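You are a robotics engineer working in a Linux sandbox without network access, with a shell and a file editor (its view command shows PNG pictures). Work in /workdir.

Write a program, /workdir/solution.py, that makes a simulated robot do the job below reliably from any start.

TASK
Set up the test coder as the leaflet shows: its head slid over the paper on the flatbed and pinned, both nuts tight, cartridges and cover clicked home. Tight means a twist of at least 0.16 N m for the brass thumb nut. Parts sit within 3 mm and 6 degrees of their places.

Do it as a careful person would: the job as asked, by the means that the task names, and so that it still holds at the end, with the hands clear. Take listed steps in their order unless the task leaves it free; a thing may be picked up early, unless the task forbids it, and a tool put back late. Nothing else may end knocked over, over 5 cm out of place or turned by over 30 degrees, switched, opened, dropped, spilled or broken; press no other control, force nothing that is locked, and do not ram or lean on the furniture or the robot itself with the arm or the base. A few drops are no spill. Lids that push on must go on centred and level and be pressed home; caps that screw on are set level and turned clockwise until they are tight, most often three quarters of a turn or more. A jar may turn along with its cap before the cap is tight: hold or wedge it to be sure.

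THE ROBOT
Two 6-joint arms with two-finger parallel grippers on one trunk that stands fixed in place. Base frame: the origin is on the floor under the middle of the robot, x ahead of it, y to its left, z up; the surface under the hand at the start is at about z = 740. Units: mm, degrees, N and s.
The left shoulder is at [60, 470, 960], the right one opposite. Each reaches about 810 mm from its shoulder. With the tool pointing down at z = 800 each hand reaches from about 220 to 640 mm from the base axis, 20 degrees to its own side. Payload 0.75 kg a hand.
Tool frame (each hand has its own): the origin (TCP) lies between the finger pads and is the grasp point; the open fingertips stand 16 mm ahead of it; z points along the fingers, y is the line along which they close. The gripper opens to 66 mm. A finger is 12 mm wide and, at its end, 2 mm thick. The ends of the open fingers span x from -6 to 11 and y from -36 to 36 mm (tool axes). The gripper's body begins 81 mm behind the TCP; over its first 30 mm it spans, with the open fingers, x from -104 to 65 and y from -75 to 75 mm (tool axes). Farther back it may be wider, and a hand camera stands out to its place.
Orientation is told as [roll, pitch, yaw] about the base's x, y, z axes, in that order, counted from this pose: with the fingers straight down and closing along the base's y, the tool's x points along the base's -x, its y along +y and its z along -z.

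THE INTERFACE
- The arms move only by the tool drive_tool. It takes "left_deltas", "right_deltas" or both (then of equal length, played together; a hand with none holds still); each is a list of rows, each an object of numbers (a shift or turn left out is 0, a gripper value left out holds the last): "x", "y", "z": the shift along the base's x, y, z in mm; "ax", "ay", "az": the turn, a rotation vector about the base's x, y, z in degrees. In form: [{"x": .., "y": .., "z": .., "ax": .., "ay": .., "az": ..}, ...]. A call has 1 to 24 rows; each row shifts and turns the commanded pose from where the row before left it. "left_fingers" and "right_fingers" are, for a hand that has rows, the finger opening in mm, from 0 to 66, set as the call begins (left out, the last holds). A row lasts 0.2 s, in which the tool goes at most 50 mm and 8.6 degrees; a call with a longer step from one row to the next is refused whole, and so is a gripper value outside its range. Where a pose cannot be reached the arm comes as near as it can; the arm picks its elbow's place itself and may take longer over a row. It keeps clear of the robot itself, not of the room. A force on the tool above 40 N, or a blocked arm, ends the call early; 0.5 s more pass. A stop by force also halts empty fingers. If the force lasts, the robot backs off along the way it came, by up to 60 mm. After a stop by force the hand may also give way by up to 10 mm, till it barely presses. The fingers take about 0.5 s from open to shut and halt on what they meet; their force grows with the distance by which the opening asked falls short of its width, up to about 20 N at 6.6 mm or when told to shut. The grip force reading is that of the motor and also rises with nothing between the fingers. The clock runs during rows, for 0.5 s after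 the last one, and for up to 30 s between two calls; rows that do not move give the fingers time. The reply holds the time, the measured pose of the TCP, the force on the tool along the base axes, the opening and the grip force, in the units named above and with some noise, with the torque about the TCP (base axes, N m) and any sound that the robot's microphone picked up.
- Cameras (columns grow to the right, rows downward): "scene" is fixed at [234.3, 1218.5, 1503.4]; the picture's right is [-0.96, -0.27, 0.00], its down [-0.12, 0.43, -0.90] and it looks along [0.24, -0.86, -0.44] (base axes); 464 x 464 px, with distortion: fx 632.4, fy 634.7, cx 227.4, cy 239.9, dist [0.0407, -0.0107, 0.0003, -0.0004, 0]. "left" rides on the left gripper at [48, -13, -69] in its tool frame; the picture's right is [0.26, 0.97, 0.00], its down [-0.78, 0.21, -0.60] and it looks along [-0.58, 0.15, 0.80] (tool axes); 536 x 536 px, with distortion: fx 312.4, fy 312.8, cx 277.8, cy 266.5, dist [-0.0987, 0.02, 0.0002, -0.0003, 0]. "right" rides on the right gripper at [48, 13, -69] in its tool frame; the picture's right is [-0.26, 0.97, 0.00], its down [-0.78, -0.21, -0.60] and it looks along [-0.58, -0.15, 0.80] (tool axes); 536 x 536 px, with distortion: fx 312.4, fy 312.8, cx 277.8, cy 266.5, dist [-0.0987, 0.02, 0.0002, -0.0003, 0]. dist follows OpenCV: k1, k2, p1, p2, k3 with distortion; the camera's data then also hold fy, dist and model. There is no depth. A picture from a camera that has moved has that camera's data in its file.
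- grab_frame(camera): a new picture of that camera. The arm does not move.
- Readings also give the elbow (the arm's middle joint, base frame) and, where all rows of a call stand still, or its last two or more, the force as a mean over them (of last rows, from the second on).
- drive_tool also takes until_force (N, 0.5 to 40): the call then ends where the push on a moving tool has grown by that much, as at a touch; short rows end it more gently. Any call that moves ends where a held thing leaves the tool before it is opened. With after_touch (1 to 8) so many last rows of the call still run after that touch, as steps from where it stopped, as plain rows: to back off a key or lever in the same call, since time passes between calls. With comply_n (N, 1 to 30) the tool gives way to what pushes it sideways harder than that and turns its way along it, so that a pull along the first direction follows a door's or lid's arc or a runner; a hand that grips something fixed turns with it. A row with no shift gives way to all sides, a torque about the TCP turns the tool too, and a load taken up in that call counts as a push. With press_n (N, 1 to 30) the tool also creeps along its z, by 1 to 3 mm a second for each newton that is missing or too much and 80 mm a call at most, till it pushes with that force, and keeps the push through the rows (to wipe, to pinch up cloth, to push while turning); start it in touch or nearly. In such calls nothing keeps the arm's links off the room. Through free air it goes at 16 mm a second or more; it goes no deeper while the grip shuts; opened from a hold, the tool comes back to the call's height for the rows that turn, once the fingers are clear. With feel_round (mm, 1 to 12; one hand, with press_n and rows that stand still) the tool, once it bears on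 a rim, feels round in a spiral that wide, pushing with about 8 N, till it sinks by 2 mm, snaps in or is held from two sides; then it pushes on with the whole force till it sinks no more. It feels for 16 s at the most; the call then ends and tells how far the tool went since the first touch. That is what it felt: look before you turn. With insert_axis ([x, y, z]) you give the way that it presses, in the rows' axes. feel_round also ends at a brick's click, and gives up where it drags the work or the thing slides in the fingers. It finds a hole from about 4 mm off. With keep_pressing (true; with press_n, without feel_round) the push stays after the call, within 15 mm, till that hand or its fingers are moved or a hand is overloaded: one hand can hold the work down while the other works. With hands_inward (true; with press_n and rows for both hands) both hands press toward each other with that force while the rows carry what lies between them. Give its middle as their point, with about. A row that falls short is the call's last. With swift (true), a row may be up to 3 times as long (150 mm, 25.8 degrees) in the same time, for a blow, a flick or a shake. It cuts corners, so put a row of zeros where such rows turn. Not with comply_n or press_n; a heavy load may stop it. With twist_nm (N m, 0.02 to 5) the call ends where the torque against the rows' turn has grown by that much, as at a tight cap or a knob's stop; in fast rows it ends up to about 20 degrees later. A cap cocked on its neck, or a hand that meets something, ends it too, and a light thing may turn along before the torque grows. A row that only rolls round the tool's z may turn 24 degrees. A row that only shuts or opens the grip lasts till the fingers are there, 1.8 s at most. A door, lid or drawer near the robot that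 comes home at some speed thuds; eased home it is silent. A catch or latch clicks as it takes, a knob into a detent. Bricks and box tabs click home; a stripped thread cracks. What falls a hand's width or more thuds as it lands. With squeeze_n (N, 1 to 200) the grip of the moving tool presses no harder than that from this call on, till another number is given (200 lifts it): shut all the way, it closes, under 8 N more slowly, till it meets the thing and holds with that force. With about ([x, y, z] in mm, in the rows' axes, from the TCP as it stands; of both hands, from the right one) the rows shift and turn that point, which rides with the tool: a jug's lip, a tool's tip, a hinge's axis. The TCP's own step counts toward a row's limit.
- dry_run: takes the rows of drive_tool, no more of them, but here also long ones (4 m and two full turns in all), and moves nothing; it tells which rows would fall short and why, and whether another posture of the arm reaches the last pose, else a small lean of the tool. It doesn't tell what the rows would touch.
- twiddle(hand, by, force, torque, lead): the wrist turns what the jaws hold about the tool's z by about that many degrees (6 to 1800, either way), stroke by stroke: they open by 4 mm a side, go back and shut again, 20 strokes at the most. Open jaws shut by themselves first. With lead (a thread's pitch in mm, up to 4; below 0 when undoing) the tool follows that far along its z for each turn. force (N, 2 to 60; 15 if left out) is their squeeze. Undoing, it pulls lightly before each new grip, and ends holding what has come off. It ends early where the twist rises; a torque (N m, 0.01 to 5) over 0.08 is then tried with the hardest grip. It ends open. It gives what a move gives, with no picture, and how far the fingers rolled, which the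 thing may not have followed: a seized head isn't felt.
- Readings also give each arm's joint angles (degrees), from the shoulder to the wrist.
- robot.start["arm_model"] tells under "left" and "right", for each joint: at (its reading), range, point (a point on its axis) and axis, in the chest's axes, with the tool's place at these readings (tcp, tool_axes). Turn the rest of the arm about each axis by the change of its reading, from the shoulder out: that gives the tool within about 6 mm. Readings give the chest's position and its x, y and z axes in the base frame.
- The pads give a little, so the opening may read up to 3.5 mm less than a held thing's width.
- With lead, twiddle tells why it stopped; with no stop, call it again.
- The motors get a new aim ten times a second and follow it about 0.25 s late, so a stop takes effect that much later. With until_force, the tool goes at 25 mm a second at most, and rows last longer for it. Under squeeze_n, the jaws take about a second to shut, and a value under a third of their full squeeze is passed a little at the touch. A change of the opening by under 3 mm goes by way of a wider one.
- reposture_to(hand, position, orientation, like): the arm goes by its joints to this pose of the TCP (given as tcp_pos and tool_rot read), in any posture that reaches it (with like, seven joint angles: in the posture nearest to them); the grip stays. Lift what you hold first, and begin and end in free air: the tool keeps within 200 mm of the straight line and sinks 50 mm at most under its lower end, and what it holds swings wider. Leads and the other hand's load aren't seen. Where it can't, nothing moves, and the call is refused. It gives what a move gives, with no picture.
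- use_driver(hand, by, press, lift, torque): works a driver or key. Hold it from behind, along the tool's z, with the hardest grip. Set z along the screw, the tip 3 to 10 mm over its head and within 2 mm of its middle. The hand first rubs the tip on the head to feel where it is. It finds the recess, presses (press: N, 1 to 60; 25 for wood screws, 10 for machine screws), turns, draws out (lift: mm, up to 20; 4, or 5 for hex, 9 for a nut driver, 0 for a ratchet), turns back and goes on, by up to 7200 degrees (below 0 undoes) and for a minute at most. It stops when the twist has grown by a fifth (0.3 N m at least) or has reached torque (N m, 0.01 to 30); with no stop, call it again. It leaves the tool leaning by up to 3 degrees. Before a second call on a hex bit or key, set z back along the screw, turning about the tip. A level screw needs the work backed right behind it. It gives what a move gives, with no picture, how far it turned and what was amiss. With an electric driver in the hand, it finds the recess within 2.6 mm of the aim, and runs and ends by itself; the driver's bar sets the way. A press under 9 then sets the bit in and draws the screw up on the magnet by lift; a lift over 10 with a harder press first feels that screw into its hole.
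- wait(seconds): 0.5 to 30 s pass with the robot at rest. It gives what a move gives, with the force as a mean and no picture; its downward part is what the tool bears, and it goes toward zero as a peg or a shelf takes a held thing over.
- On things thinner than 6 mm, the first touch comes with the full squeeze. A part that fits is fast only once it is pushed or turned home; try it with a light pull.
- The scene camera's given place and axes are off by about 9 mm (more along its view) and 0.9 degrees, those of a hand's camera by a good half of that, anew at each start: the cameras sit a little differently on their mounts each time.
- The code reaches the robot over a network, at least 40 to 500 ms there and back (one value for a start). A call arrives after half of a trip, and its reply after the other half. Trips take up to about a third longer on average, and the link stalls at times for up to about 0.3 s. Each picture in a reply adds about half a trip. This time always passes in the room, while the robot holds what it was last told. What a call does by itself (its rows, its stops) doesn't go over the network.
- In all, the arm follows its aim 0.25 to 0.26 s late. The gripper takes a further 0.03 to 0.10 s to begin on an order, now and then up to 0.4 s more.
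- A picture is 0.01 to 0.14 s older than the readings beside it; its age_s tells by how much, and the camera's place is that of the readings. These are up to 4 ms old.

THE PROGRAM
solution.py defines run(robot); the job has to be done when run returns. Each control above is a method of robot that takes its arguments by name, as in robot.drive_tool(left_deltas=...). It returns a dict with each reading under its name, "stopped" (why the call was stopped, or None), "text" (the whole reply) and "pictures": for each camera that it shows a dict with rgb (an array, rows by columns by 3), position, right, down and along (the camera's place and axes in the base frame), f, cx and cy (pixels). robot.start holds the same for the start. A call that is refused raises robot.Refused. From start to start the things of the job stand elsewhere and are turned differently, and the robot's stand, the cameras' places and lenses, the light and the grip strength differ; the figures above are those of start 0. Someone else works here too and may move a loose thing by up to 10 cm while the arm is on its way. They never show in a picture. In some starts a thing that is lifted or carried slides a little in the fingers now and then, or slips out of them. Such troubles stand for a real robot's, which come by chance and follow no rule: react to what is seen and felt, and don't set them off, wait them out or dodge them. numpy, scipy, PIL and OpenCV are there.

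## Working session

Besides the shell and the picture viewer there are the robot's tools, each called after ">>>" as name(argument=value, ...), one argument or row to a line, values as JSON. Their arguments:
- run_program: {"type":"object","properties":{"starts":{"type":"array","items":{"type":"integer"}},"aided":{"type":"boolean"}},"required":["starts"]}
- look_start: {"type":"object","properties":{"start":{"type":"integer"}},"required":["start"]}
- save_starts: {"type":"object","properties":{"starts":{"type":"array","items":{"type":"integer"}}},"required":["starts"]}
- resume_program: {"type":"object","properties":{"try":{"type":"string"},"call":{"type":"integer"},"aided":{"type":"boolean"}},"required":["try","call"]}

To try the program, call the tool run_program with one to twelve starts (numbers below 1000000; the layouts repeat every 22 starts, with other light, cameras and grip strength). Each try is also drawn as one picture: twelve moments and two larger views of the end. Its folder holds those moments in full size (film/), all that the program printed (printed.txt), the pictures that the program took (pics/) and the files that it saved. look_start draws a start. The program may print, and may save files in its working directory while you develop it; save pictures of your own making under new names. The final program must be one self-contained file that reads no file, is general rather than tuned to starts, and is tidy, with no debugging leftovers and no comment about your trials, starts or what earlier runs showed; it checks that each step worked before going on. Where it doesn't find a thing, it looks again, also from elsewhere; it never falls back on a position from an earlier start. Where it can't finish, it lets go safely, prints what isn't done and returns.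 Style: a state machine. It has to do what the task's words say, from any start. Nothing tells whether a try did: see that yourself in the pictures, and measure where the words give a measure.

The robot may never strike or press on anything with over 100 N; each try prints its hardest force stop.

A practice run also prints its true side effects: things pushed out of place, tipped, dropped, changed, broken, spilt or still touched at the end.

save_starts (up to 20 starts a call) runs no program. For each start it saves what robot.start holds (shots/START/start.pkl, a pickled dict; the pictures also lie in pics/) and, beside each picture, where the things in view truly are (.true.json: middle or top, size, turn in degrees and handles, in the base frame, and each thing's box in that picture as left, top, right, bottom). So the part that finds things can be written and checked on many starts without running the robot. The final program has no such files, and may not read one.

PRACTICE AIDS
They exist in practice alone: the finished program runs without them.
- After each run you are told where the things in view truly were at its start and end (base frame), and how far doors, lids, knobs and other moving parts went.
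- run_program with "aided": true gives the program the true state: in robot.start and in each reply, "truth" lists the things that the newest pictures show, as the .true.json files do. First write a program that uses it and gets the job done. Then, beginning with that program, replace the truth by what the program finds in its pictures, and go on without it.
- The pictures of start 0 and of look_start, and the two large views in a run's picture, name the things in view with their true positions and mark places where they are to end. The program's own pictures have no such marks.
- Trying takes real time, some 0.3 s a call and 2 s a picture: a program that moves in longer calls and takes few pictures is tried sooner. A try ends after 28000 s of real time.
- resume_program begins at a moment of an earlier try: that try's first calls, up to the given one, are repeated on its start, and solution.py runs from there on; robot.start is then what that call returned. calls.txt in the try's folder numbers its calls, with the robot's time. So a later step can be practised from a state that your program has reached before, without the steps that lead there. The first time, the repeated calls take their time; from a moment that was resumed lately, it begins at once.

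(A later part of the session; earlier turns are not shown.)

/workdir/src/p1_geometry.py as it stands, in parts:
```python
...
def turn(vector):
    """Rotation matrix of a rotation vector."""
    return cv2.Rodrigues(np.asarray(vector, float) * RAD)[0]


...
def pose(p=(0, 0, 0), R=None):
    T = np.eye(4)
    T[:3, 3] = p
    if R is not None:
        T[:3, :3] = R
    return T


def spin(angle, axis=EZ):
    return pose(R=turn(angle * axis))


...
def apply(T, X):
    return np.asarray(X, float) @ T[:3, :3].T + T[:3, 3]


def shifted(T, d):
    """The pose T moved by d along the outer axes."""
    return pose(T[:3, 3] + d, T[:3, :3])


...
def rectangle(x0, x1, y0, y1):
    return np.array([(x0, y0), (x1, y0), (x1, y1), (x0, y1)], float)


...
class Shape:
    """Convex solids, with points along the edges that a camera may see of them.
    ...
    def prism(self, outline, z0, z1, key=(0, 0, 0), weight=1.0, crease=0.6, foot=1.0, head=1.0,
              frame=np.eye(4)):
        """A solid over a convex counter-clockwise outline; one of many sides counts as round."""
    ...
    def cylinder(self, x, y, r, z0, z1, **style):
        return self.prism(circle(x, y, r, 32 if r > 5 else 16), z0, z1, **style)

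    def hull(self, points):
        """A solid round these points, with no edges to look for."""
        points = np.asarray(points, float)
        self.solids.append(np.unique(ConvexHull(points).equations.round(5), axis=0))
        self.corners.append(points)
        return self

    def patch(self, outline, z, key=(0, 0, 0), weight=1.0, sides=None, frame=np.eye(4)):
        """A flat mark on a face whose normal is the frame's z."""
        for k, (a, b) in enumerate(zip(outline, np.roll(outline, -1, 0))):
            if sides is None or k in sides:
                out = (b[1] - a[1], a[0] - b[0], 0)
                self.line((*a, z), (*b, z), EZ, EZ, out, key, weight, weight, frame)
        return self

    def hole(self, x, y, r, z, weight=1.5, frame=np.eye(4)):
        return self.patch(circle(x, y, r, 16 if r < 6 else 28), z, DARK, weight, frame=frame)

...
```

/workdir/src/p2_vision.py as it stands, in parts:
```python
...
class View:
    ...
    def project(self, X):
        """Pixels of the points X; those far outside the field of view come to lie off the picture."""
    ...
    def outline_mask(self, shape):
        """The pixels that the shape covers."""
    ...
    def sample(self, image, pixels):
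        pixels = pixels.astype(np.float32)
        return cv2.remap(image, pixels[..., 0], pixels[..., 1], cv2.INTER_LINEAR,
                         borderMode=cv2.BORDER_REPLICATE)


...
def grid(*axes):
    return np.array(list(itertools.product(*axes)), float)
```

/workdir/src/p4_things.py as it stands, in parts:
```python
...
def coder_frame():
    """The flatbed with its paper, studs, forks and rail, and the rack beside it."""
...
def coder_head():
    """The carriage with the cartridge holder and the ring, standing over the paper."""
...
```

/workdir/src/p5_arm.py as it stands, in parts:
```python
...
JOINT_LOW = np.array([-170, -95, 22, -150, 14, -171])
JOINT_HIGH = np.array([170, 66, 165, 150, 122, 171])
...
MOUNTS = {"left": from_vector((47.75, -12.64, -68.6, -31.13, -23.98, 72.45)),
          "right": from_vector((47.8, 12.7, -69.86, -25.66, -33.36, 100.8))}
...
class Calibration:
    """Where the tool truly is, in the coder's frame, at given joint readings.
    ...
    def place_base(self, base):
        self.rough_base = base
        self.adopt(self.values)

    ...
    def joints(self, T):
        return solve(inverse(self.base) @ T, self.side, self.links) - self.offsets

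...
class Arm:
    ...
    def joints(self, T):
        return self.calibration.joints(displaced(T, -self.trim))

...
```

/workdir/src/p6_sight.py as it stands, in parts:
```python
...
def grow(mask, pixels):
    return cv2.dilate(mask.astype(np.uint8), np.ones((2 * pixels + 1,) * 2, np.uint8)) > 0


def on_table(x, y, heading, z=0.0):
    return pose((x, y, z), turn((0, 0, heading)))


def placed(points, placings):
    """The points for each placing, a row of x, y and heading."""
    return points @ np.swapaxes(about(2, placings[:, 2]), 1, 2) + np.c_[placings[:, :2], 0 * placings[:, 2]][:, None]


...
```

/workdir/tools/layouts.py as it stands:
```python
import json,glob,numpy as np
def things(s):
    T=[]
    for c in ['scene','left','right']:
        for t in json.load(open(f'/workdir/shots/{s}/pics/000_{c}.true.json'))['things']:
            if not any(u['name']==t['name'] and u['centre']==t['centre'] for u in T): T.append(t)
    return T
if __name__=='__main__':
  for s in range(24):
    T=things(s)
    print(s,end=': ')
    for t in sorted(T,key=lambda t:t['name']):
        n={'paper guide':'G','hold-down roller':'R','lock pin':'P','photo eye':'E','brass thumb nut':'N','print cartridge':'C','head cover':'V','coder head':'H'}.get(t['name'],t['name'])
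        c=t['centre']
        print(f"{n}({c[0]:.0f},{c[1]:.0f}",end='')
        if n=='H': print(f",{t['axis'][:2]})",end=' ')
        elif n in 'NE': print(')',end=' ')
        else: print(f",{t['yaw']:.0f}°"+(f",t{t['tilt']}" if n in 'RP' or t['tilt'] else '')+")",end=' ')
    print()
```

View /workdir/view/a.png

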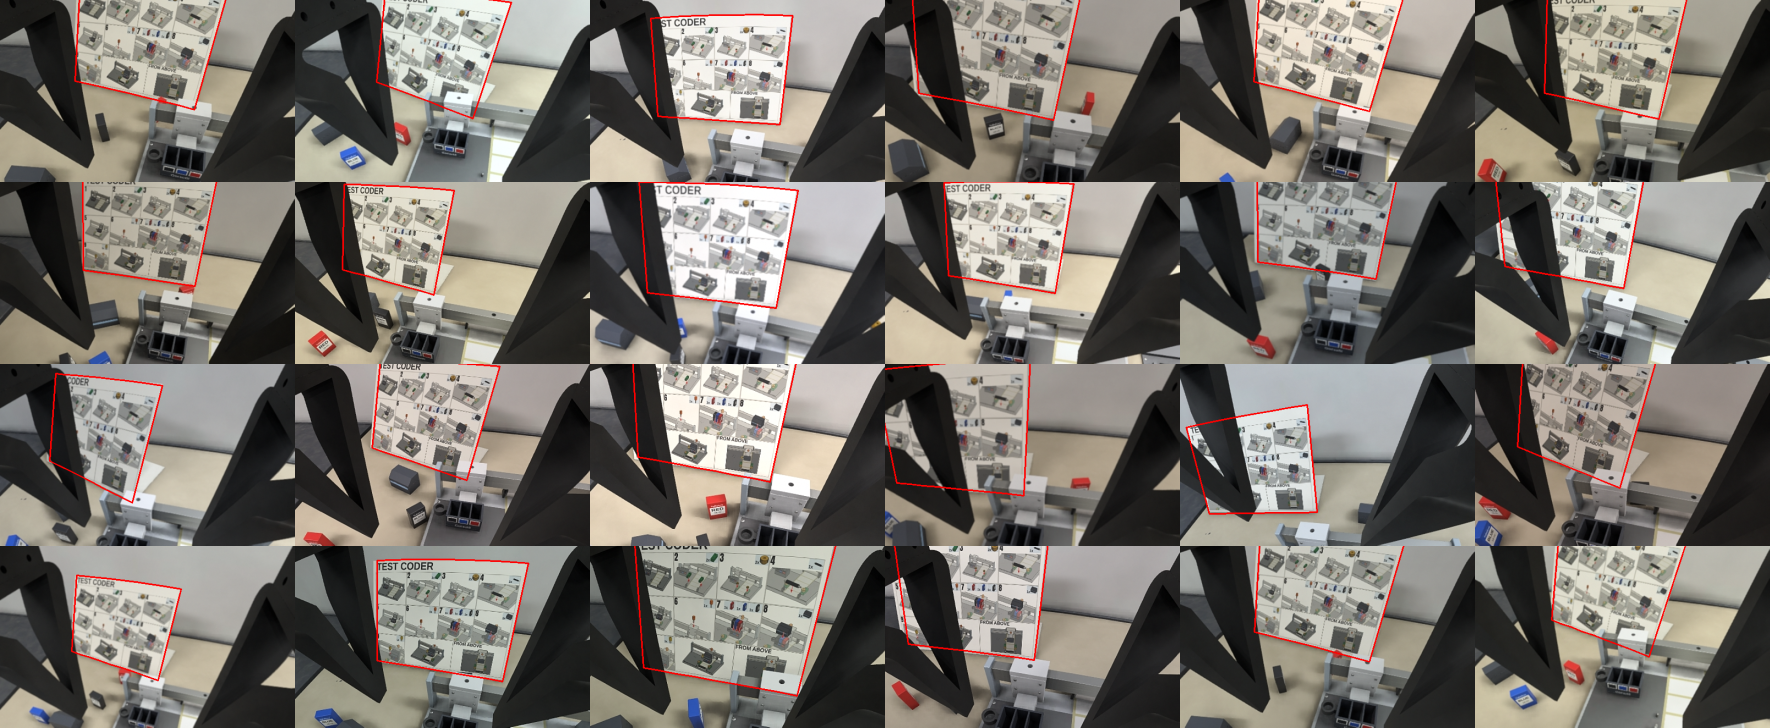

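```bash
cd /workdir; cat >> src/p6_sight.py <<'EOF'


# How dark the leaflet's print is, in squares of 30 mm.
LEAFLET_PRINT = np.array([[int(c) for c in row] for row in (
    "22133200000000", "13111120012211", "46534322322532", "11211211210011", "11110012211001",
    "24411003732561", "01112223333431", "11101441014320", "23414784029860", "34411341127650")], float).ravel()
LEAFLET_SLOPE = np.array([0.5, 0, 0.866])
LEAFLET = Shape().hull([(x, y, z) for y in (-212, 212) for x, z in ((-2, 0), (151, 267), (195, 0), (160, 267))])


def find_leaflet(views, coder):
    """The leaflet's pose, from how well its print matches the views, and that match (up to 1)."""
    squares = grid(np.arange(285, 14, -30), np.arange(195, -196, -30))
    points = np.outer(squares[:, 0], LEAFLET_SLOPE) + np.outer(squares[:, 1], EY)
    images = []
    for view in views:
        free = np.pad(~(view.blind | grow(view.outline_mask(coder), 2))[1:-1, 1:-1], 1).astype(np.float32)
        grey = cv2.GaussianBlur(np.log(view.tones).mean(2) * free, (0, 0), 6)
        images.append(np.dstack([grey / np.maximum(cv2.GaussianBlur(free, (0, 0), 6), 1e-3), free]))

    def best_of(placings):
        merit, seen = np.zeros(len(placings)), np.zeros(len(placings))
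        for view, image in zip(views, images):
            samples = view.sample(image, view.project(placed(points, placings)))
            w = samples[..., 1] > 0.9
            n = w.sum(1) + 1e-6
            a, b = (w * (v - ((w * v).sum(1) / n)[:, None]) for v in (-samples[..., 0], LEAFLET_PRINT))
            merit += n * (a * b).sum(1) / np.sqrt(((a * a).sum(1) + 0.002 * n) * (b * b).sum(1) + 1e-9)
            seen += n
        k = np.argmax(merit / np.sqrt(seen))
        return placings[k], merit[k] / max(seen[k], 40)

    rough, _ = best_of(grid(np.arange(140, 440, 14), np.arange(-300, 560, 12), np.arange(-30, 31, 7.5)))
    fine, match = best_of(rough + grid(np.arange(-15, 16, 3), np.arange(-12, 13, 3), np.arange(-7.5, 8, 1.5)))
    return on_table(*fine), match
EOF
cat > src/p7_parts.py <<'EOF'
from p6_sight import *  # local
# ---------------------------------------------------------------------------------------------
# The loose parts. A part's frame has its origin under its middle and z up, as it ends.
# ---------------------------------------------------------------------------------------------

KEYS = {"green": (-0.65, 0.75, -0.1), "brass": (0.45, 0.35, -0.8), "yellow": (0.45, 0.35, -0.8),
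        "orange": (0.75, -0.05, -0.7), "red": (0.8, -0.4, -0.4), "blue": (-0.6, -0.2, 0.8), "dark": (0, 0, 0)}


class Kind:
    """What is known of a sort of part.

    `grips` lists places to pinch it: the point, the closing axis and the width there. `twins` are
    the turns about its own axis that leave it looking the same, `stances` the ways it can rest.
    """

    def __init__(self, name, colour, shape, grips, twins, stances):
        self.name, self.colour, self.shape = name, colour, shape
        self.grips = [(np.array(point, float), axis, width) for point, axis, width in grips]
        self.twins = np.array(twins)
        self.is_round = len(twins) > 2
        self.points = np.vstack(shape.corners)
        self.middle = (self.points.min(0) + self.points.max(0)) / 2
        self.height = self.points[:, 2].max()
        self.stances = [self.resting(turn(stance)) for stance in stances]

    def resting(self, R):
        middle = R @ self.middle
        return pose((-middle[0], -middle[1], -(self.points @ R.T)[:, 2].min()), R)


def guide_kind():
    s = Shape(2.0).box(-28, 28, -11, 11, 0, 16, key=KEYS["green"])
    s.hole(-16, 0, 3.4, 16).hole(16, 0, 3.4, 16)
    grips = [((0, 0, z), EY, 22) for z in (9, 11)] + [((0, 0, 9), EX, 56), ((0, 0, 8), EZ, 16)]
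    return Kind("paper guide", "green", s, grips, [spin(0), spin(180)], [(0, 0, 0), (90, 0, 0)])


def nut_kind():
    s = Shape(1.5).cylinder(0, 0, 13, 0, 17, key=KEYS["brass"]).hole(0, 0, 3.3, 17)
    grips = [((0, 0, z), EY, 26) for z in (10, 12)]
    return Kind("thumb nut", "brass", s, grips, [spin(a) for a in range(0, 360, 15)], [(0, 0, 0), (90, 0, 0)])


def roller_kind():
    axle = shifted(ALONG_Y, (0, 0, 11))
    s = Shape(2.0).cylinder(0, 0, 11, -49, 49, frame=axle)
    s.cylinder(0, 0, 4, 49, 60.5, frame=axle, foot=0).cylinder(0, 0, 4, -60.5, -49, frame=axle, head=0)
    return Kind("roller", "dark", s, [((0, 0, 10), EX, 22)], [spin(0), spin(180)], [(0, 0, 0)])


def pin_kind():
    s = Shape(1.5).cylinder(0, 0, 10, 27, 50, key=KEYS["orange"]).cylinder(0, 0, 4, 6, 27, foot=0, head=0)
    s.cylinder(0, 0, 2.5, 0, 6, weight=0)
    return Kind("lock pin", "orange", s, [((0, 0, 38), EY, 20)], [spin(a) for a in range(0, 360, 15)],
                [(0, 90, 0), (180, 0, 0)])


def eye_kind():
    s = Shape(1.5).cylinder(0, 0, 12, 22, 48, key=KEYS["yellow"]).cylinder(0, 0, 9, 0, 22, head=0, foot=0.3)
    return Kind("photo eye", "yellow", s, [((0, 0, 34), EY, 24)], [spin(a) for a in range(0, 360, 15)],
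                [(0, 0, 0), (0, 90, 0), (180, 0, 0)])


def cartridge_kind(name, colour):
    s = Shape(2.0).box(-20, 20, -10, 10, 0, 60, key=KEYS[colour])
    grips = [((0, 0, z), axis, width) for z in (47, 54) for axis, width in ((EX, 40), (EY, 20))]
    return Kind(name + " cartridge", colour, s, grips, [spin(0), spin(180)], [(0, 0, 0), (90, 0, 0), (0, 90, 0)])


def cover_kind():
    profile = [(-24.4, 0), (24.4, 0), (24.4, 50), (-2, 50), (-24.4, 38)]
    s = Shape(2.0).prism(profile, -38.4, 38.4, frame=ALONG_Y)
    s.patch(rectangle(-33, 33, 24, 29), 24.4, BRIGHT, 1.5, frame=FACING_ROBOT)
    return Kind("cover", "dark", s, [((0, 0, z), EX, 49) for z in (24, 31)], [spin(0)],
                [(0, 0, 0), (0, 90, 0), (0, -90, 0), (90, 0, 0), (-90, 0, 0), (180, 0, 0)])


GUIDE, NUT, ROLLER, PIN, EYE, COVER = guide_kind(), nut_kind(), roller_kind(), pin_kind(), eye_kind(), cover_kind()
BLACK, BLUE, RED = cartridge_kind("black", "dark"), cartridge_kind("blue", "blue"), cartridge_kind("red", "red")
STOCK = {GUIDE: 2, NUT: 2, ROLLER: 1, PIN: 1, BLACK: 1, BLUE: 1, RED: 1, COVER: 1, EYE: 1}


class Part:
    """A part that has been found. While a hand holds it, `pose` is in that hand's tool frame."""

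    def __init__(self, kind, T):
        self.kind, self.pose = kind, T
        self.holder = None
        self.seat = None

    @property
    def shape(self):
        return self.kind.shape.at(self.pose)

    @property
    def middle(self):
        return apply(self.pose, self.kind.middle)


class Seat:
    """Where a part of some kind is to end, and how far above that it first meets the coder."""

    def __init__(self, kind, place, lead):
        self.kind, self.pose, self.lead = kind, pose(place), lead


GUIDE_SEATS = [Seat(GUIDE, ((STUD_X + DOWEL_X) / 2, y, BED), STUD_TOP - BED) for y in (STUD_Y, -STUD_Y)]
NUT_SEATS = [Seat(NUT, (STUD_X, y, BED + 16), STUD_TOP - BED - 16) for y in (STUD_Y, -STUD_Y)]
ROLLER_SEAT = Seat(ROLLER, (FORK_X, 0, BED), FORK_TOP - BED - 7)
PIN_SEAT = Seat(PIN, (RAIL_X, 0, CARRIAGE_TOP - 27), 27)
BAY_SEATS = [Seat(kind, (HOLDER_X, y, BAY_FLOOR), HOLDER_TOP - BAY_FLOOR)
             for kind, y in ((BLACK, BAY_PITCH), (BLUE, 0), (RED, -BAY_PITCH))]
COVER_SEAT = Seat(COVER, (HOLDER_X, 0, HOLDER_TOP), BAY_FLOOR + 60 - HOLDER_TOP)
EYE_SEAT = Seat(EYE, (HOLDER_X, RING_Y, RING_TOP - 22), 22)
ROLLER_IN_RACK = pose((61.5, RACK_Y, 9))
EOF
cat > src/p8_plan.py <<'EOF'
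from p7_parts import *  # local
# ---------------------------------------------------------------------------------------------
# The scene, free space and the choice of grasps.
# ---------------------------------------------------------------------------------------------

PINCH = np.array([2.5, 0.0, 10.0])
FINGER_ROOM, BODY_ROOM, ARM_ROOM, FAR = 1.5, 7.0, 50.0, 25.0


def hand_points(opening):
    """Points over the hand in its tool frame, and the room that each needs."""
    sections = np.array(FINGER_SECTIONS)[::-1]
    fingers = []
    for z in (16, 11, 5, -2, -10, -19, -28, -38, -48, -58):
        x0, x1, y0, y1 = (np.interp(z, sections[:, 0], sections[:, k]) for k in range(1, 5))
        ring = [(x, y) for x in np.linspace(x0, x1, 3 if z > -15 else 4) for y in (y0, y1)]
        fingers += [(x, side * (opening / 2 + y), z) for x, y in ring for side in (1, -1)]
    body = []
    for box in HAND_BOXES:
        spans = np.reshape(box, (3, 2))
        points = grid(*(np.linspace(a, b, int((b - a) / 24) + 2) for a, b in spans))
        body += list(points[(points[:, :, None] == spans).any((1, 2))])
    return np.array(fingers + body), np.r_[[FINGER_ROOM] * len(fingers), [BODY_ROOM] * len(body)]


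class Obstacles:
    """Convex solids on the table."""

    def __init__(self, shapes):
        self.solids = [planes for shape in shapes for planes in shape.solids]
        self.boxes = [(c.min(0), c.max(0)) for shape in shapes for c in shape.corners]

    def gaps(self, X, cap=FAR):
        """How far each point lies from the solids and the table, up to the cap."""
        flat = X.reshape(-1, 3)
        gaps = np.minimum(flat[:, 2], cap)
        x, y, z = flat.T.copy()
        low, high = flat.min(0) - cap, flat.max(0) + cap
        for planes, (a, b) in zip(self.solids, self.boxes):
            if (a < high).all() and (b > low).all():
                near = np.flatnonzero((z < b[2] + cap) & (x > a[0] - cap) & (x < b[0] + cap)
                                      & (y > a[1] - cap) & (y < b[1] + cap))
                gaps[near] = np.minimum(gaps[near], (flat[near] @ planes[:, :3].T + planes[:, 3]).max(1))
        return gaps.reshape(X.shape[:-1])

    def room(self, arm, q, opening, load=None):
        """The least spare room round the arm at each of the joint vectors q."""
        points, needs = hand_points(opening)
        if load is not None:
            points, needs = np.vstack([points, load]), np.r_[needs, np.zeros(len(load))]
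        chain = arm.calibration.chain(q)
        tools = arm.calibration.base @ chain.tool
        hand = self.gaps(points @ np.swapaxes(tools[:, :3, :3], 1, 2) + tools[:, None, :3, 3]) - needs
        forearm = apply(arm.calibration.base, np.linspace(chain.elbow, chain.wrist, 7, axis=1))
        return np.minimum(hand.min(1), self.gaps(forearm, ARM_ROOM + FAR).min(1) - ARM_ROOM)


class Scene:
    """What is known of the table, in the coder's frame."""

    def __init__(self):
        self.frame, self.head = coder_frame(), coder_head()
        self.head_y = HEAD_PARKED
        self.leaflet = None
        self.parts = []

    def coder(self):
        return self.frame + self.head.at(pose((0, self.head_y, 0)))

    def standing(self, but=None):
        """The shapes of all things on the table other than the coder."""
        shapes = [part.shape for part in self.parts if part.holder is None and part is not but]
        return shapes + ([] if self.leaflet is None else [LEAFLET.at(self.leaflet)])

    def solids(self, but=None):
        return [planes for shape in self.standing(but) for planes in shape.solids]

    def obstacles(self, but=None):
        return Obstacles([self.coder()] + self.standing(but))


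def within_range(q):
    with np.errstate(invalid="ignore"):
        return ((q > JOINT_LOW) & (q < JOINT_HIGH)).all(-1)


def strain(q):
    """A cost for postures near full stretch, a straight wrist or a joint's end."""
    return ((np.maximum(0, 48 - q[:, 2]) / 14) ** 2 + (np.maximum(0, 30 - q[:, 4]) / 10) ** 2
            + (np.maximum(0, q[:, 4] - 114) / 8) ** 2 + (np.maximum(0, np.abs(q[:, 5]) - 155) / 12) ** 2)


def raised(T, height):
    T = T.copy()
    T[..., 2, 3] += height
    return T


def posture_costs(arm, obstacles, tools, opening, lifts):
    """The cost of each tool pose, reached from straight above; infinite where it cannot be."""
    costs = np.full(len(tools), np.inf)
    lean = np.arccos(np.clip(-tools[:, 2, 2], -1, 1)) / RAD
    q = np.array([arm.calibration.joints(raised(tools, lift)) for lift in lifts])
    index = np.flatnonzero(within_range(q).all(0) & (lean < 72) & (np.ptp(q[:, :, 3:], axis=0).max(1) < 60))
    room = np.full(len(index), FAR)
    for postures in q:
        if len(index):
            room = np.minimum(room, obstacles.room(arm, postures[index], opening))
            index, room = index[room > 0], room[room > 0]
    costs[index] = ((lean[index] / 30) ** 2 + np.max([strain(postures[index]) for postures in q], 0)
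                    + 3 * np.exp(-room / 2))
    return costs


class Grasp:
    """A tool pose in a part's frame, with the part's width between the fingers."""

    def __init__(self, T, width, cost):
        self.pose, self.width, self.cost = T, width, cost
        self.wide, self.loose = min(OPEN, width + 18), min(OPEN, width + 10)


def grasps_of(kind):
    grasps = []
    for point, axis, width in kind.grips:
        down = -EZ if axis is not EZ else EY
        for lean, y in itertools.product(np.arange(-180, 180, 7.5), (axis, -axis)):
            z = turn(lean * axis) @ down
            R = np.c_[np.cross(y, z), y, z]
            grasps.append(Grasp(pose(point - R @ PINCH, R), width, 0.0))
    return grasps


def best_twins(arm, obstacles, kind, grasps, place, is_pick, lifts):
    """For each grasp of a part at this place, the least cost and the part's pose that gives it."""
    places = place @ kind.twins
    tools = places @ np.array([grasp.pose for grasp in grasps])[:, None]
    openings = np.array([grasp.wide if is_pick else grasp.loose for grasp in grasps])
    costs = np.full(tools.shape[:2], np.inf)
    usable = (np.abs(tools[..., 2, 1]) < 0.14) & (tools[..., 2, 2] < -0.3)
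    for opening in set(openings):
        chosen = usable & (openings == opening)[:, None]
        if chosen.any():
            costs[chosen] = posture_costs(arm, obstacles, tools[chosen], opening, lifts)
    return costs.min(1), places[costs.argmin(1)]
EOF
cat > tools/t_reach.py <<'EOF'
import os; os.environ['OPENBLAS_NUM_THREADS']='1'
import sys,pickle,time; sys.path.insert(0,'/workdir/src'); sys.path.insert(0,'/workdir/tools')
from p8_plan import *
from layouts import things
np.set_printoptions(precision=1,suppress=True,linewidth=200)
LF=[(285,337,-7.5),(243,307,-18),(285,283,6),(249,380,-4.5),(288,313,-6),(294,313,-10.5),(321,307,0),(303,390,-9),(237,294,6),(312,277,-6),(315,284,-3),(252,377,4.5),(276,397,-19.5),(273,360,-18),(243,386,-1.5),(186,390,1.5),(243,404,6),(276,353,-16.5),(267,360,-9),(255,263,0),(195,297,-1.5),(255,374,1.5)]
class FA:
    def __init__(s,name,M):
        s.name=name; s.side=1 if name=='right' else -1; s.calibration=Calibration(s.side,MOUNTS[name]); s.calibration.place_base(pose(-M))
def from_truth(t,M):
    k={'paper guide':GUIDE,'hold-down roller':ROLLER,'lock pin':PIN,'photo eye':EYE,'brass thumb nut':NUT,'print cartridge':BLUE,'head cover':COVER}.get(t['name'])
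    if k is None: return None
    c=np.array(t['centre'])-M
    if k is ROLLER: return Part(k,ROLLER_IN_RACK)
    return Part(k,on_table(c[0],c[1],t['yaw']+90)@k.stances[0])
def layout(s):
    T=things(s); H=[t for t in T if t['name']=='coder head'][0]['centre']; M=np.array([H[0]-74,H[1]-147,740.])
    sc=Scene(); sc.leaflet=on_table(*LF[s%22]); sc.parts=[p for p in (from_truth(t,M) for t in T) if p]
    return sc,[FA(h,M) for h in('left','right')],M
if __name__=='__main__':
  G={k:grasps_of(k) for k in STOCK}
  for s in range(22):
    sc,arms,M=layout(s); t=time.time(); out=''
    for p in sc.parts:
        sc.head_y=HEAD_PARKED if p.kind in(GUIDE,NUT,ROLLER) else 0
        ob=sc.obstacles(p); best=min(best_twins(a,ob,p.kind,G[p.kind],p.pose,True,(0,20,45))[0].min() for a in arms)
        if best>3: out+=f' {p.kind.name}{p.middle[:2]}={best:.1f}'
    sc.parts=[]; o2=''
    for seat in GUIDE_SEATS+NUT_SEATS+[ROLLER_SEAT,PIN_SEAT]+BAY_SEATS+[COVER_SEAT,EYE_SEAT]:
        sc.head_y=HEAD_PARKED if seat.kind in(GUIDE,NUT,ROLLER) else 0
        o2+='%.1f '%min(best_twins(a,sc.obstacles(),seat.kind,G[seat.kind],seat.pose,False,(0,20,45))[0].min() for a in arms); sc.parts.append(Part(seat.kind,seat.pose))
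    print(s,M[:2],o2,out,round(time.time()-t,1))
EOF
python tools/t_reach.py
```

```text
0 [ 450. -150.] 0.3 0.3 0.2 0.2 0.5 1.1 0.0 0.3 0.3 0.1 1.1   blue cartridge[190. 224.]=inf 3.1
1 [450. -50.] 0.4 0.3 0.2 0.2 0.5 2.1 0.6 0.4 0.3 0.3 1.1   thumb nut[ 271. -144.]=4.0 4.0
2 [400.   0.] 0.3 0.3 0.2 0.2 0.5 2.1 0.1 0.4 0.3 0.3 0.5   paper guide[ 263. -130.]=inf blue cartridge[221. -31.]=inf 3.7
3 [ 400. -200.] 0.3 0.3 0.2 0.2 0.5 0.5 0.0 0.3 0.3 0.1 0.5   lock pin[200. 107.]=inf blue cartridge[272.  88.]=4.8 4.1
4 [ 450. -100.] 0.3 0.3 0.2 0.2 0.5 1.5 0.1 0.3 0.3 0.1 1.7   blue cartridge[191. 119.]=inf 3.5
5 [400.   0.] 0.3 0.3 0.2 0.2 0.5 2.1 0.1 0.4 0.3 0.3 0.5   paper guide[ 321. -245.]=inf lock pin[ -17. -177.]=inf 4.1
6 [ 400. -100.] 0.3 0.3 0.2 0.2 0.5 0.9 0.0 0.3 0.3 0.1 1.1   paper guide[237. -91.]=3.0 blue cartridge[230. 125.]=inf 4.2
7 [400. -50.] 0.3 0.3 0.2 0.2 0.5 1.5 0.1 0.3 0.3 0.1 0.6   lock pin[198.  83.]=inf 4.2
8 [400.   0.] 0.3 0.3 0.2 0.2 0.5 2.1 0.1 0.4 0.3 0.3 0.5   4.1
9 [400. 100.] 0.3 0.3 0.2 0.2 0.5 0.9 0.0 0.3 0.3 0.1 0.5   4.4
10 [450. -50.] 0.4 0.3 0.2 0.2 0.5 2.1 0.6 0.4 0.3 0.3 1.1   lock pin[ -61. -155.]=inf 3.6
11 [400.   0.] 0.3 0.3 0.2 0.2 0.5 2.1 0.1 0.4 0.3 0.3 0.5   4.7
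12 [400.   0.] 0.3 0.3 0.2 0.2 0.5 2.1 0.1 0.4 0.3 0.3 0.5   4.7
13 [ 450. -150.] 0.3 0.3 0.2 0.2 0.5 1.1 0.0 0.3 0.3 0.1 1.1   lock pin[  64. -146.]=inf cover[149. 340.]=inf 4.3
14 [ 400. -100.] 0.3 0.3 0.2 0.2 0.5 0.9 0.0 0.3 0.3 0.1 1.1   paper guide[ 247. -110.]=3.5 lock pin[199.  12.]=inf 4.3
15 [400.   0.] 0.3 0.3 0.2 0.2 0.5 2.1 0.1 0.4 0.3 0.3 0.5   blue cartridge[205.  42.]=inf 4.3
16 [400. 200.] 0.3 0.3 0.2 0.2 0.5 0.5 0.0 0.3 0.3 0.1 0.5   paper guide[ 248. -119.]=inf cover[254.  23.]=inf 3.7
17 [400.   0.] 0.3 0.3 0.2 0.2 0.5 2.1 0.1 0.4 0.3 0.3 0.5   lock pin[   7. -156.]=inf blue cartridge[176.  96.]=inf 3.8
18 [450. 100.] 0.3 0.3 0.2 0.2 0.5 1.5 0.0 0.3 0.4 0.1 0.5   3.3
19 [400.   0.] 0.3 0.3 0.2 0.2 0.5 2.1 0.1 0.4 0.3 0.3 0.5   4.4
20 [400.   0.] 0.3 0.3 0.2 0.2 0.5 2.1 0.1 0.4 0.3 0.3 0.5   paper guide[  79. -145.]=3.5 lock pin[ 182. -129.]=inf 4.6
21 [ 400. -100.] 0.3 0.3 0.2 0.2 0.5 0.9 0.0 0.3 0.3 0.1 1.1   4.6
```

```bash
cd /workdir; ls; ls src dev tools runs; wc -l src/*.py dev/*.py tools/*.py
```

```text
dev
pics
runs
shots
solution.py
src
start0
tools
view
dev:
P2.pkl
P3.pkl
base0.py
cal1.pkl
cal2.pkl
kin0.py
logs.py
pfit.py
pmodel.py
pmodel2.py
recorder.py
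startviews.pkl
v6.pkl

runs:
002_start1
004_start20
005_start20
006_start20
007_start20
008_start10
008_start2
008_start7
008_start9

src:
p1_geometry.py
p2_vision.py
p3_gripper.py
p4_things.py
p5_arm.py
p6_sight.py
p7_parts.py
p8_plan.py

tools:
ba.py
ba2.py
cal1.py
cal2.py
cal3.py
cal4.py
cal5.py
cal6.py
fing.py
fing2.py
layouts.py
sheet.py
t1.py
t_find.py
t_leaf.py
t_reach.py
tri.py
v6.py
zoom.py
   207 src/p1_geometry.py
   188 src/p2_vision.py
    58 src/p3_gripper.py
    62 src/p4_things.py
   277 src/p5_arm.py
    89 src/p6_sight.py
   116 src/p7_parts.py
   145 src/p8_plan.py
    20 dev/base0.py
    24 dev/kin0.py
    10 dev/logs.py
    37 dev/pfit.py
    51 dev/pmodel.py
    48 dev/pmodel2.py
    12 dev/recorder.py
    52 tools/ba.py
    19 tools/ba2.py
    36 tools/cal1.py
     8 tools/cal2.py
    37 tools/cal3.py
    11 tools/cal4.py
    22 tools/cal5.py
    10 tools/cal6.py
    30 tools/fing.py
    45 tools/fing2.py
    19 tools/layouts.py
    11 tools/sheet.py
    16 tools/t1.py
    20 tools/t_find.py
    31 tools/t_leaf.py
    32 tools/t_reach.py
    26 tools/tri.py
    18 tools/v6.py
    15 tools/zoom.py
  1802 total
```

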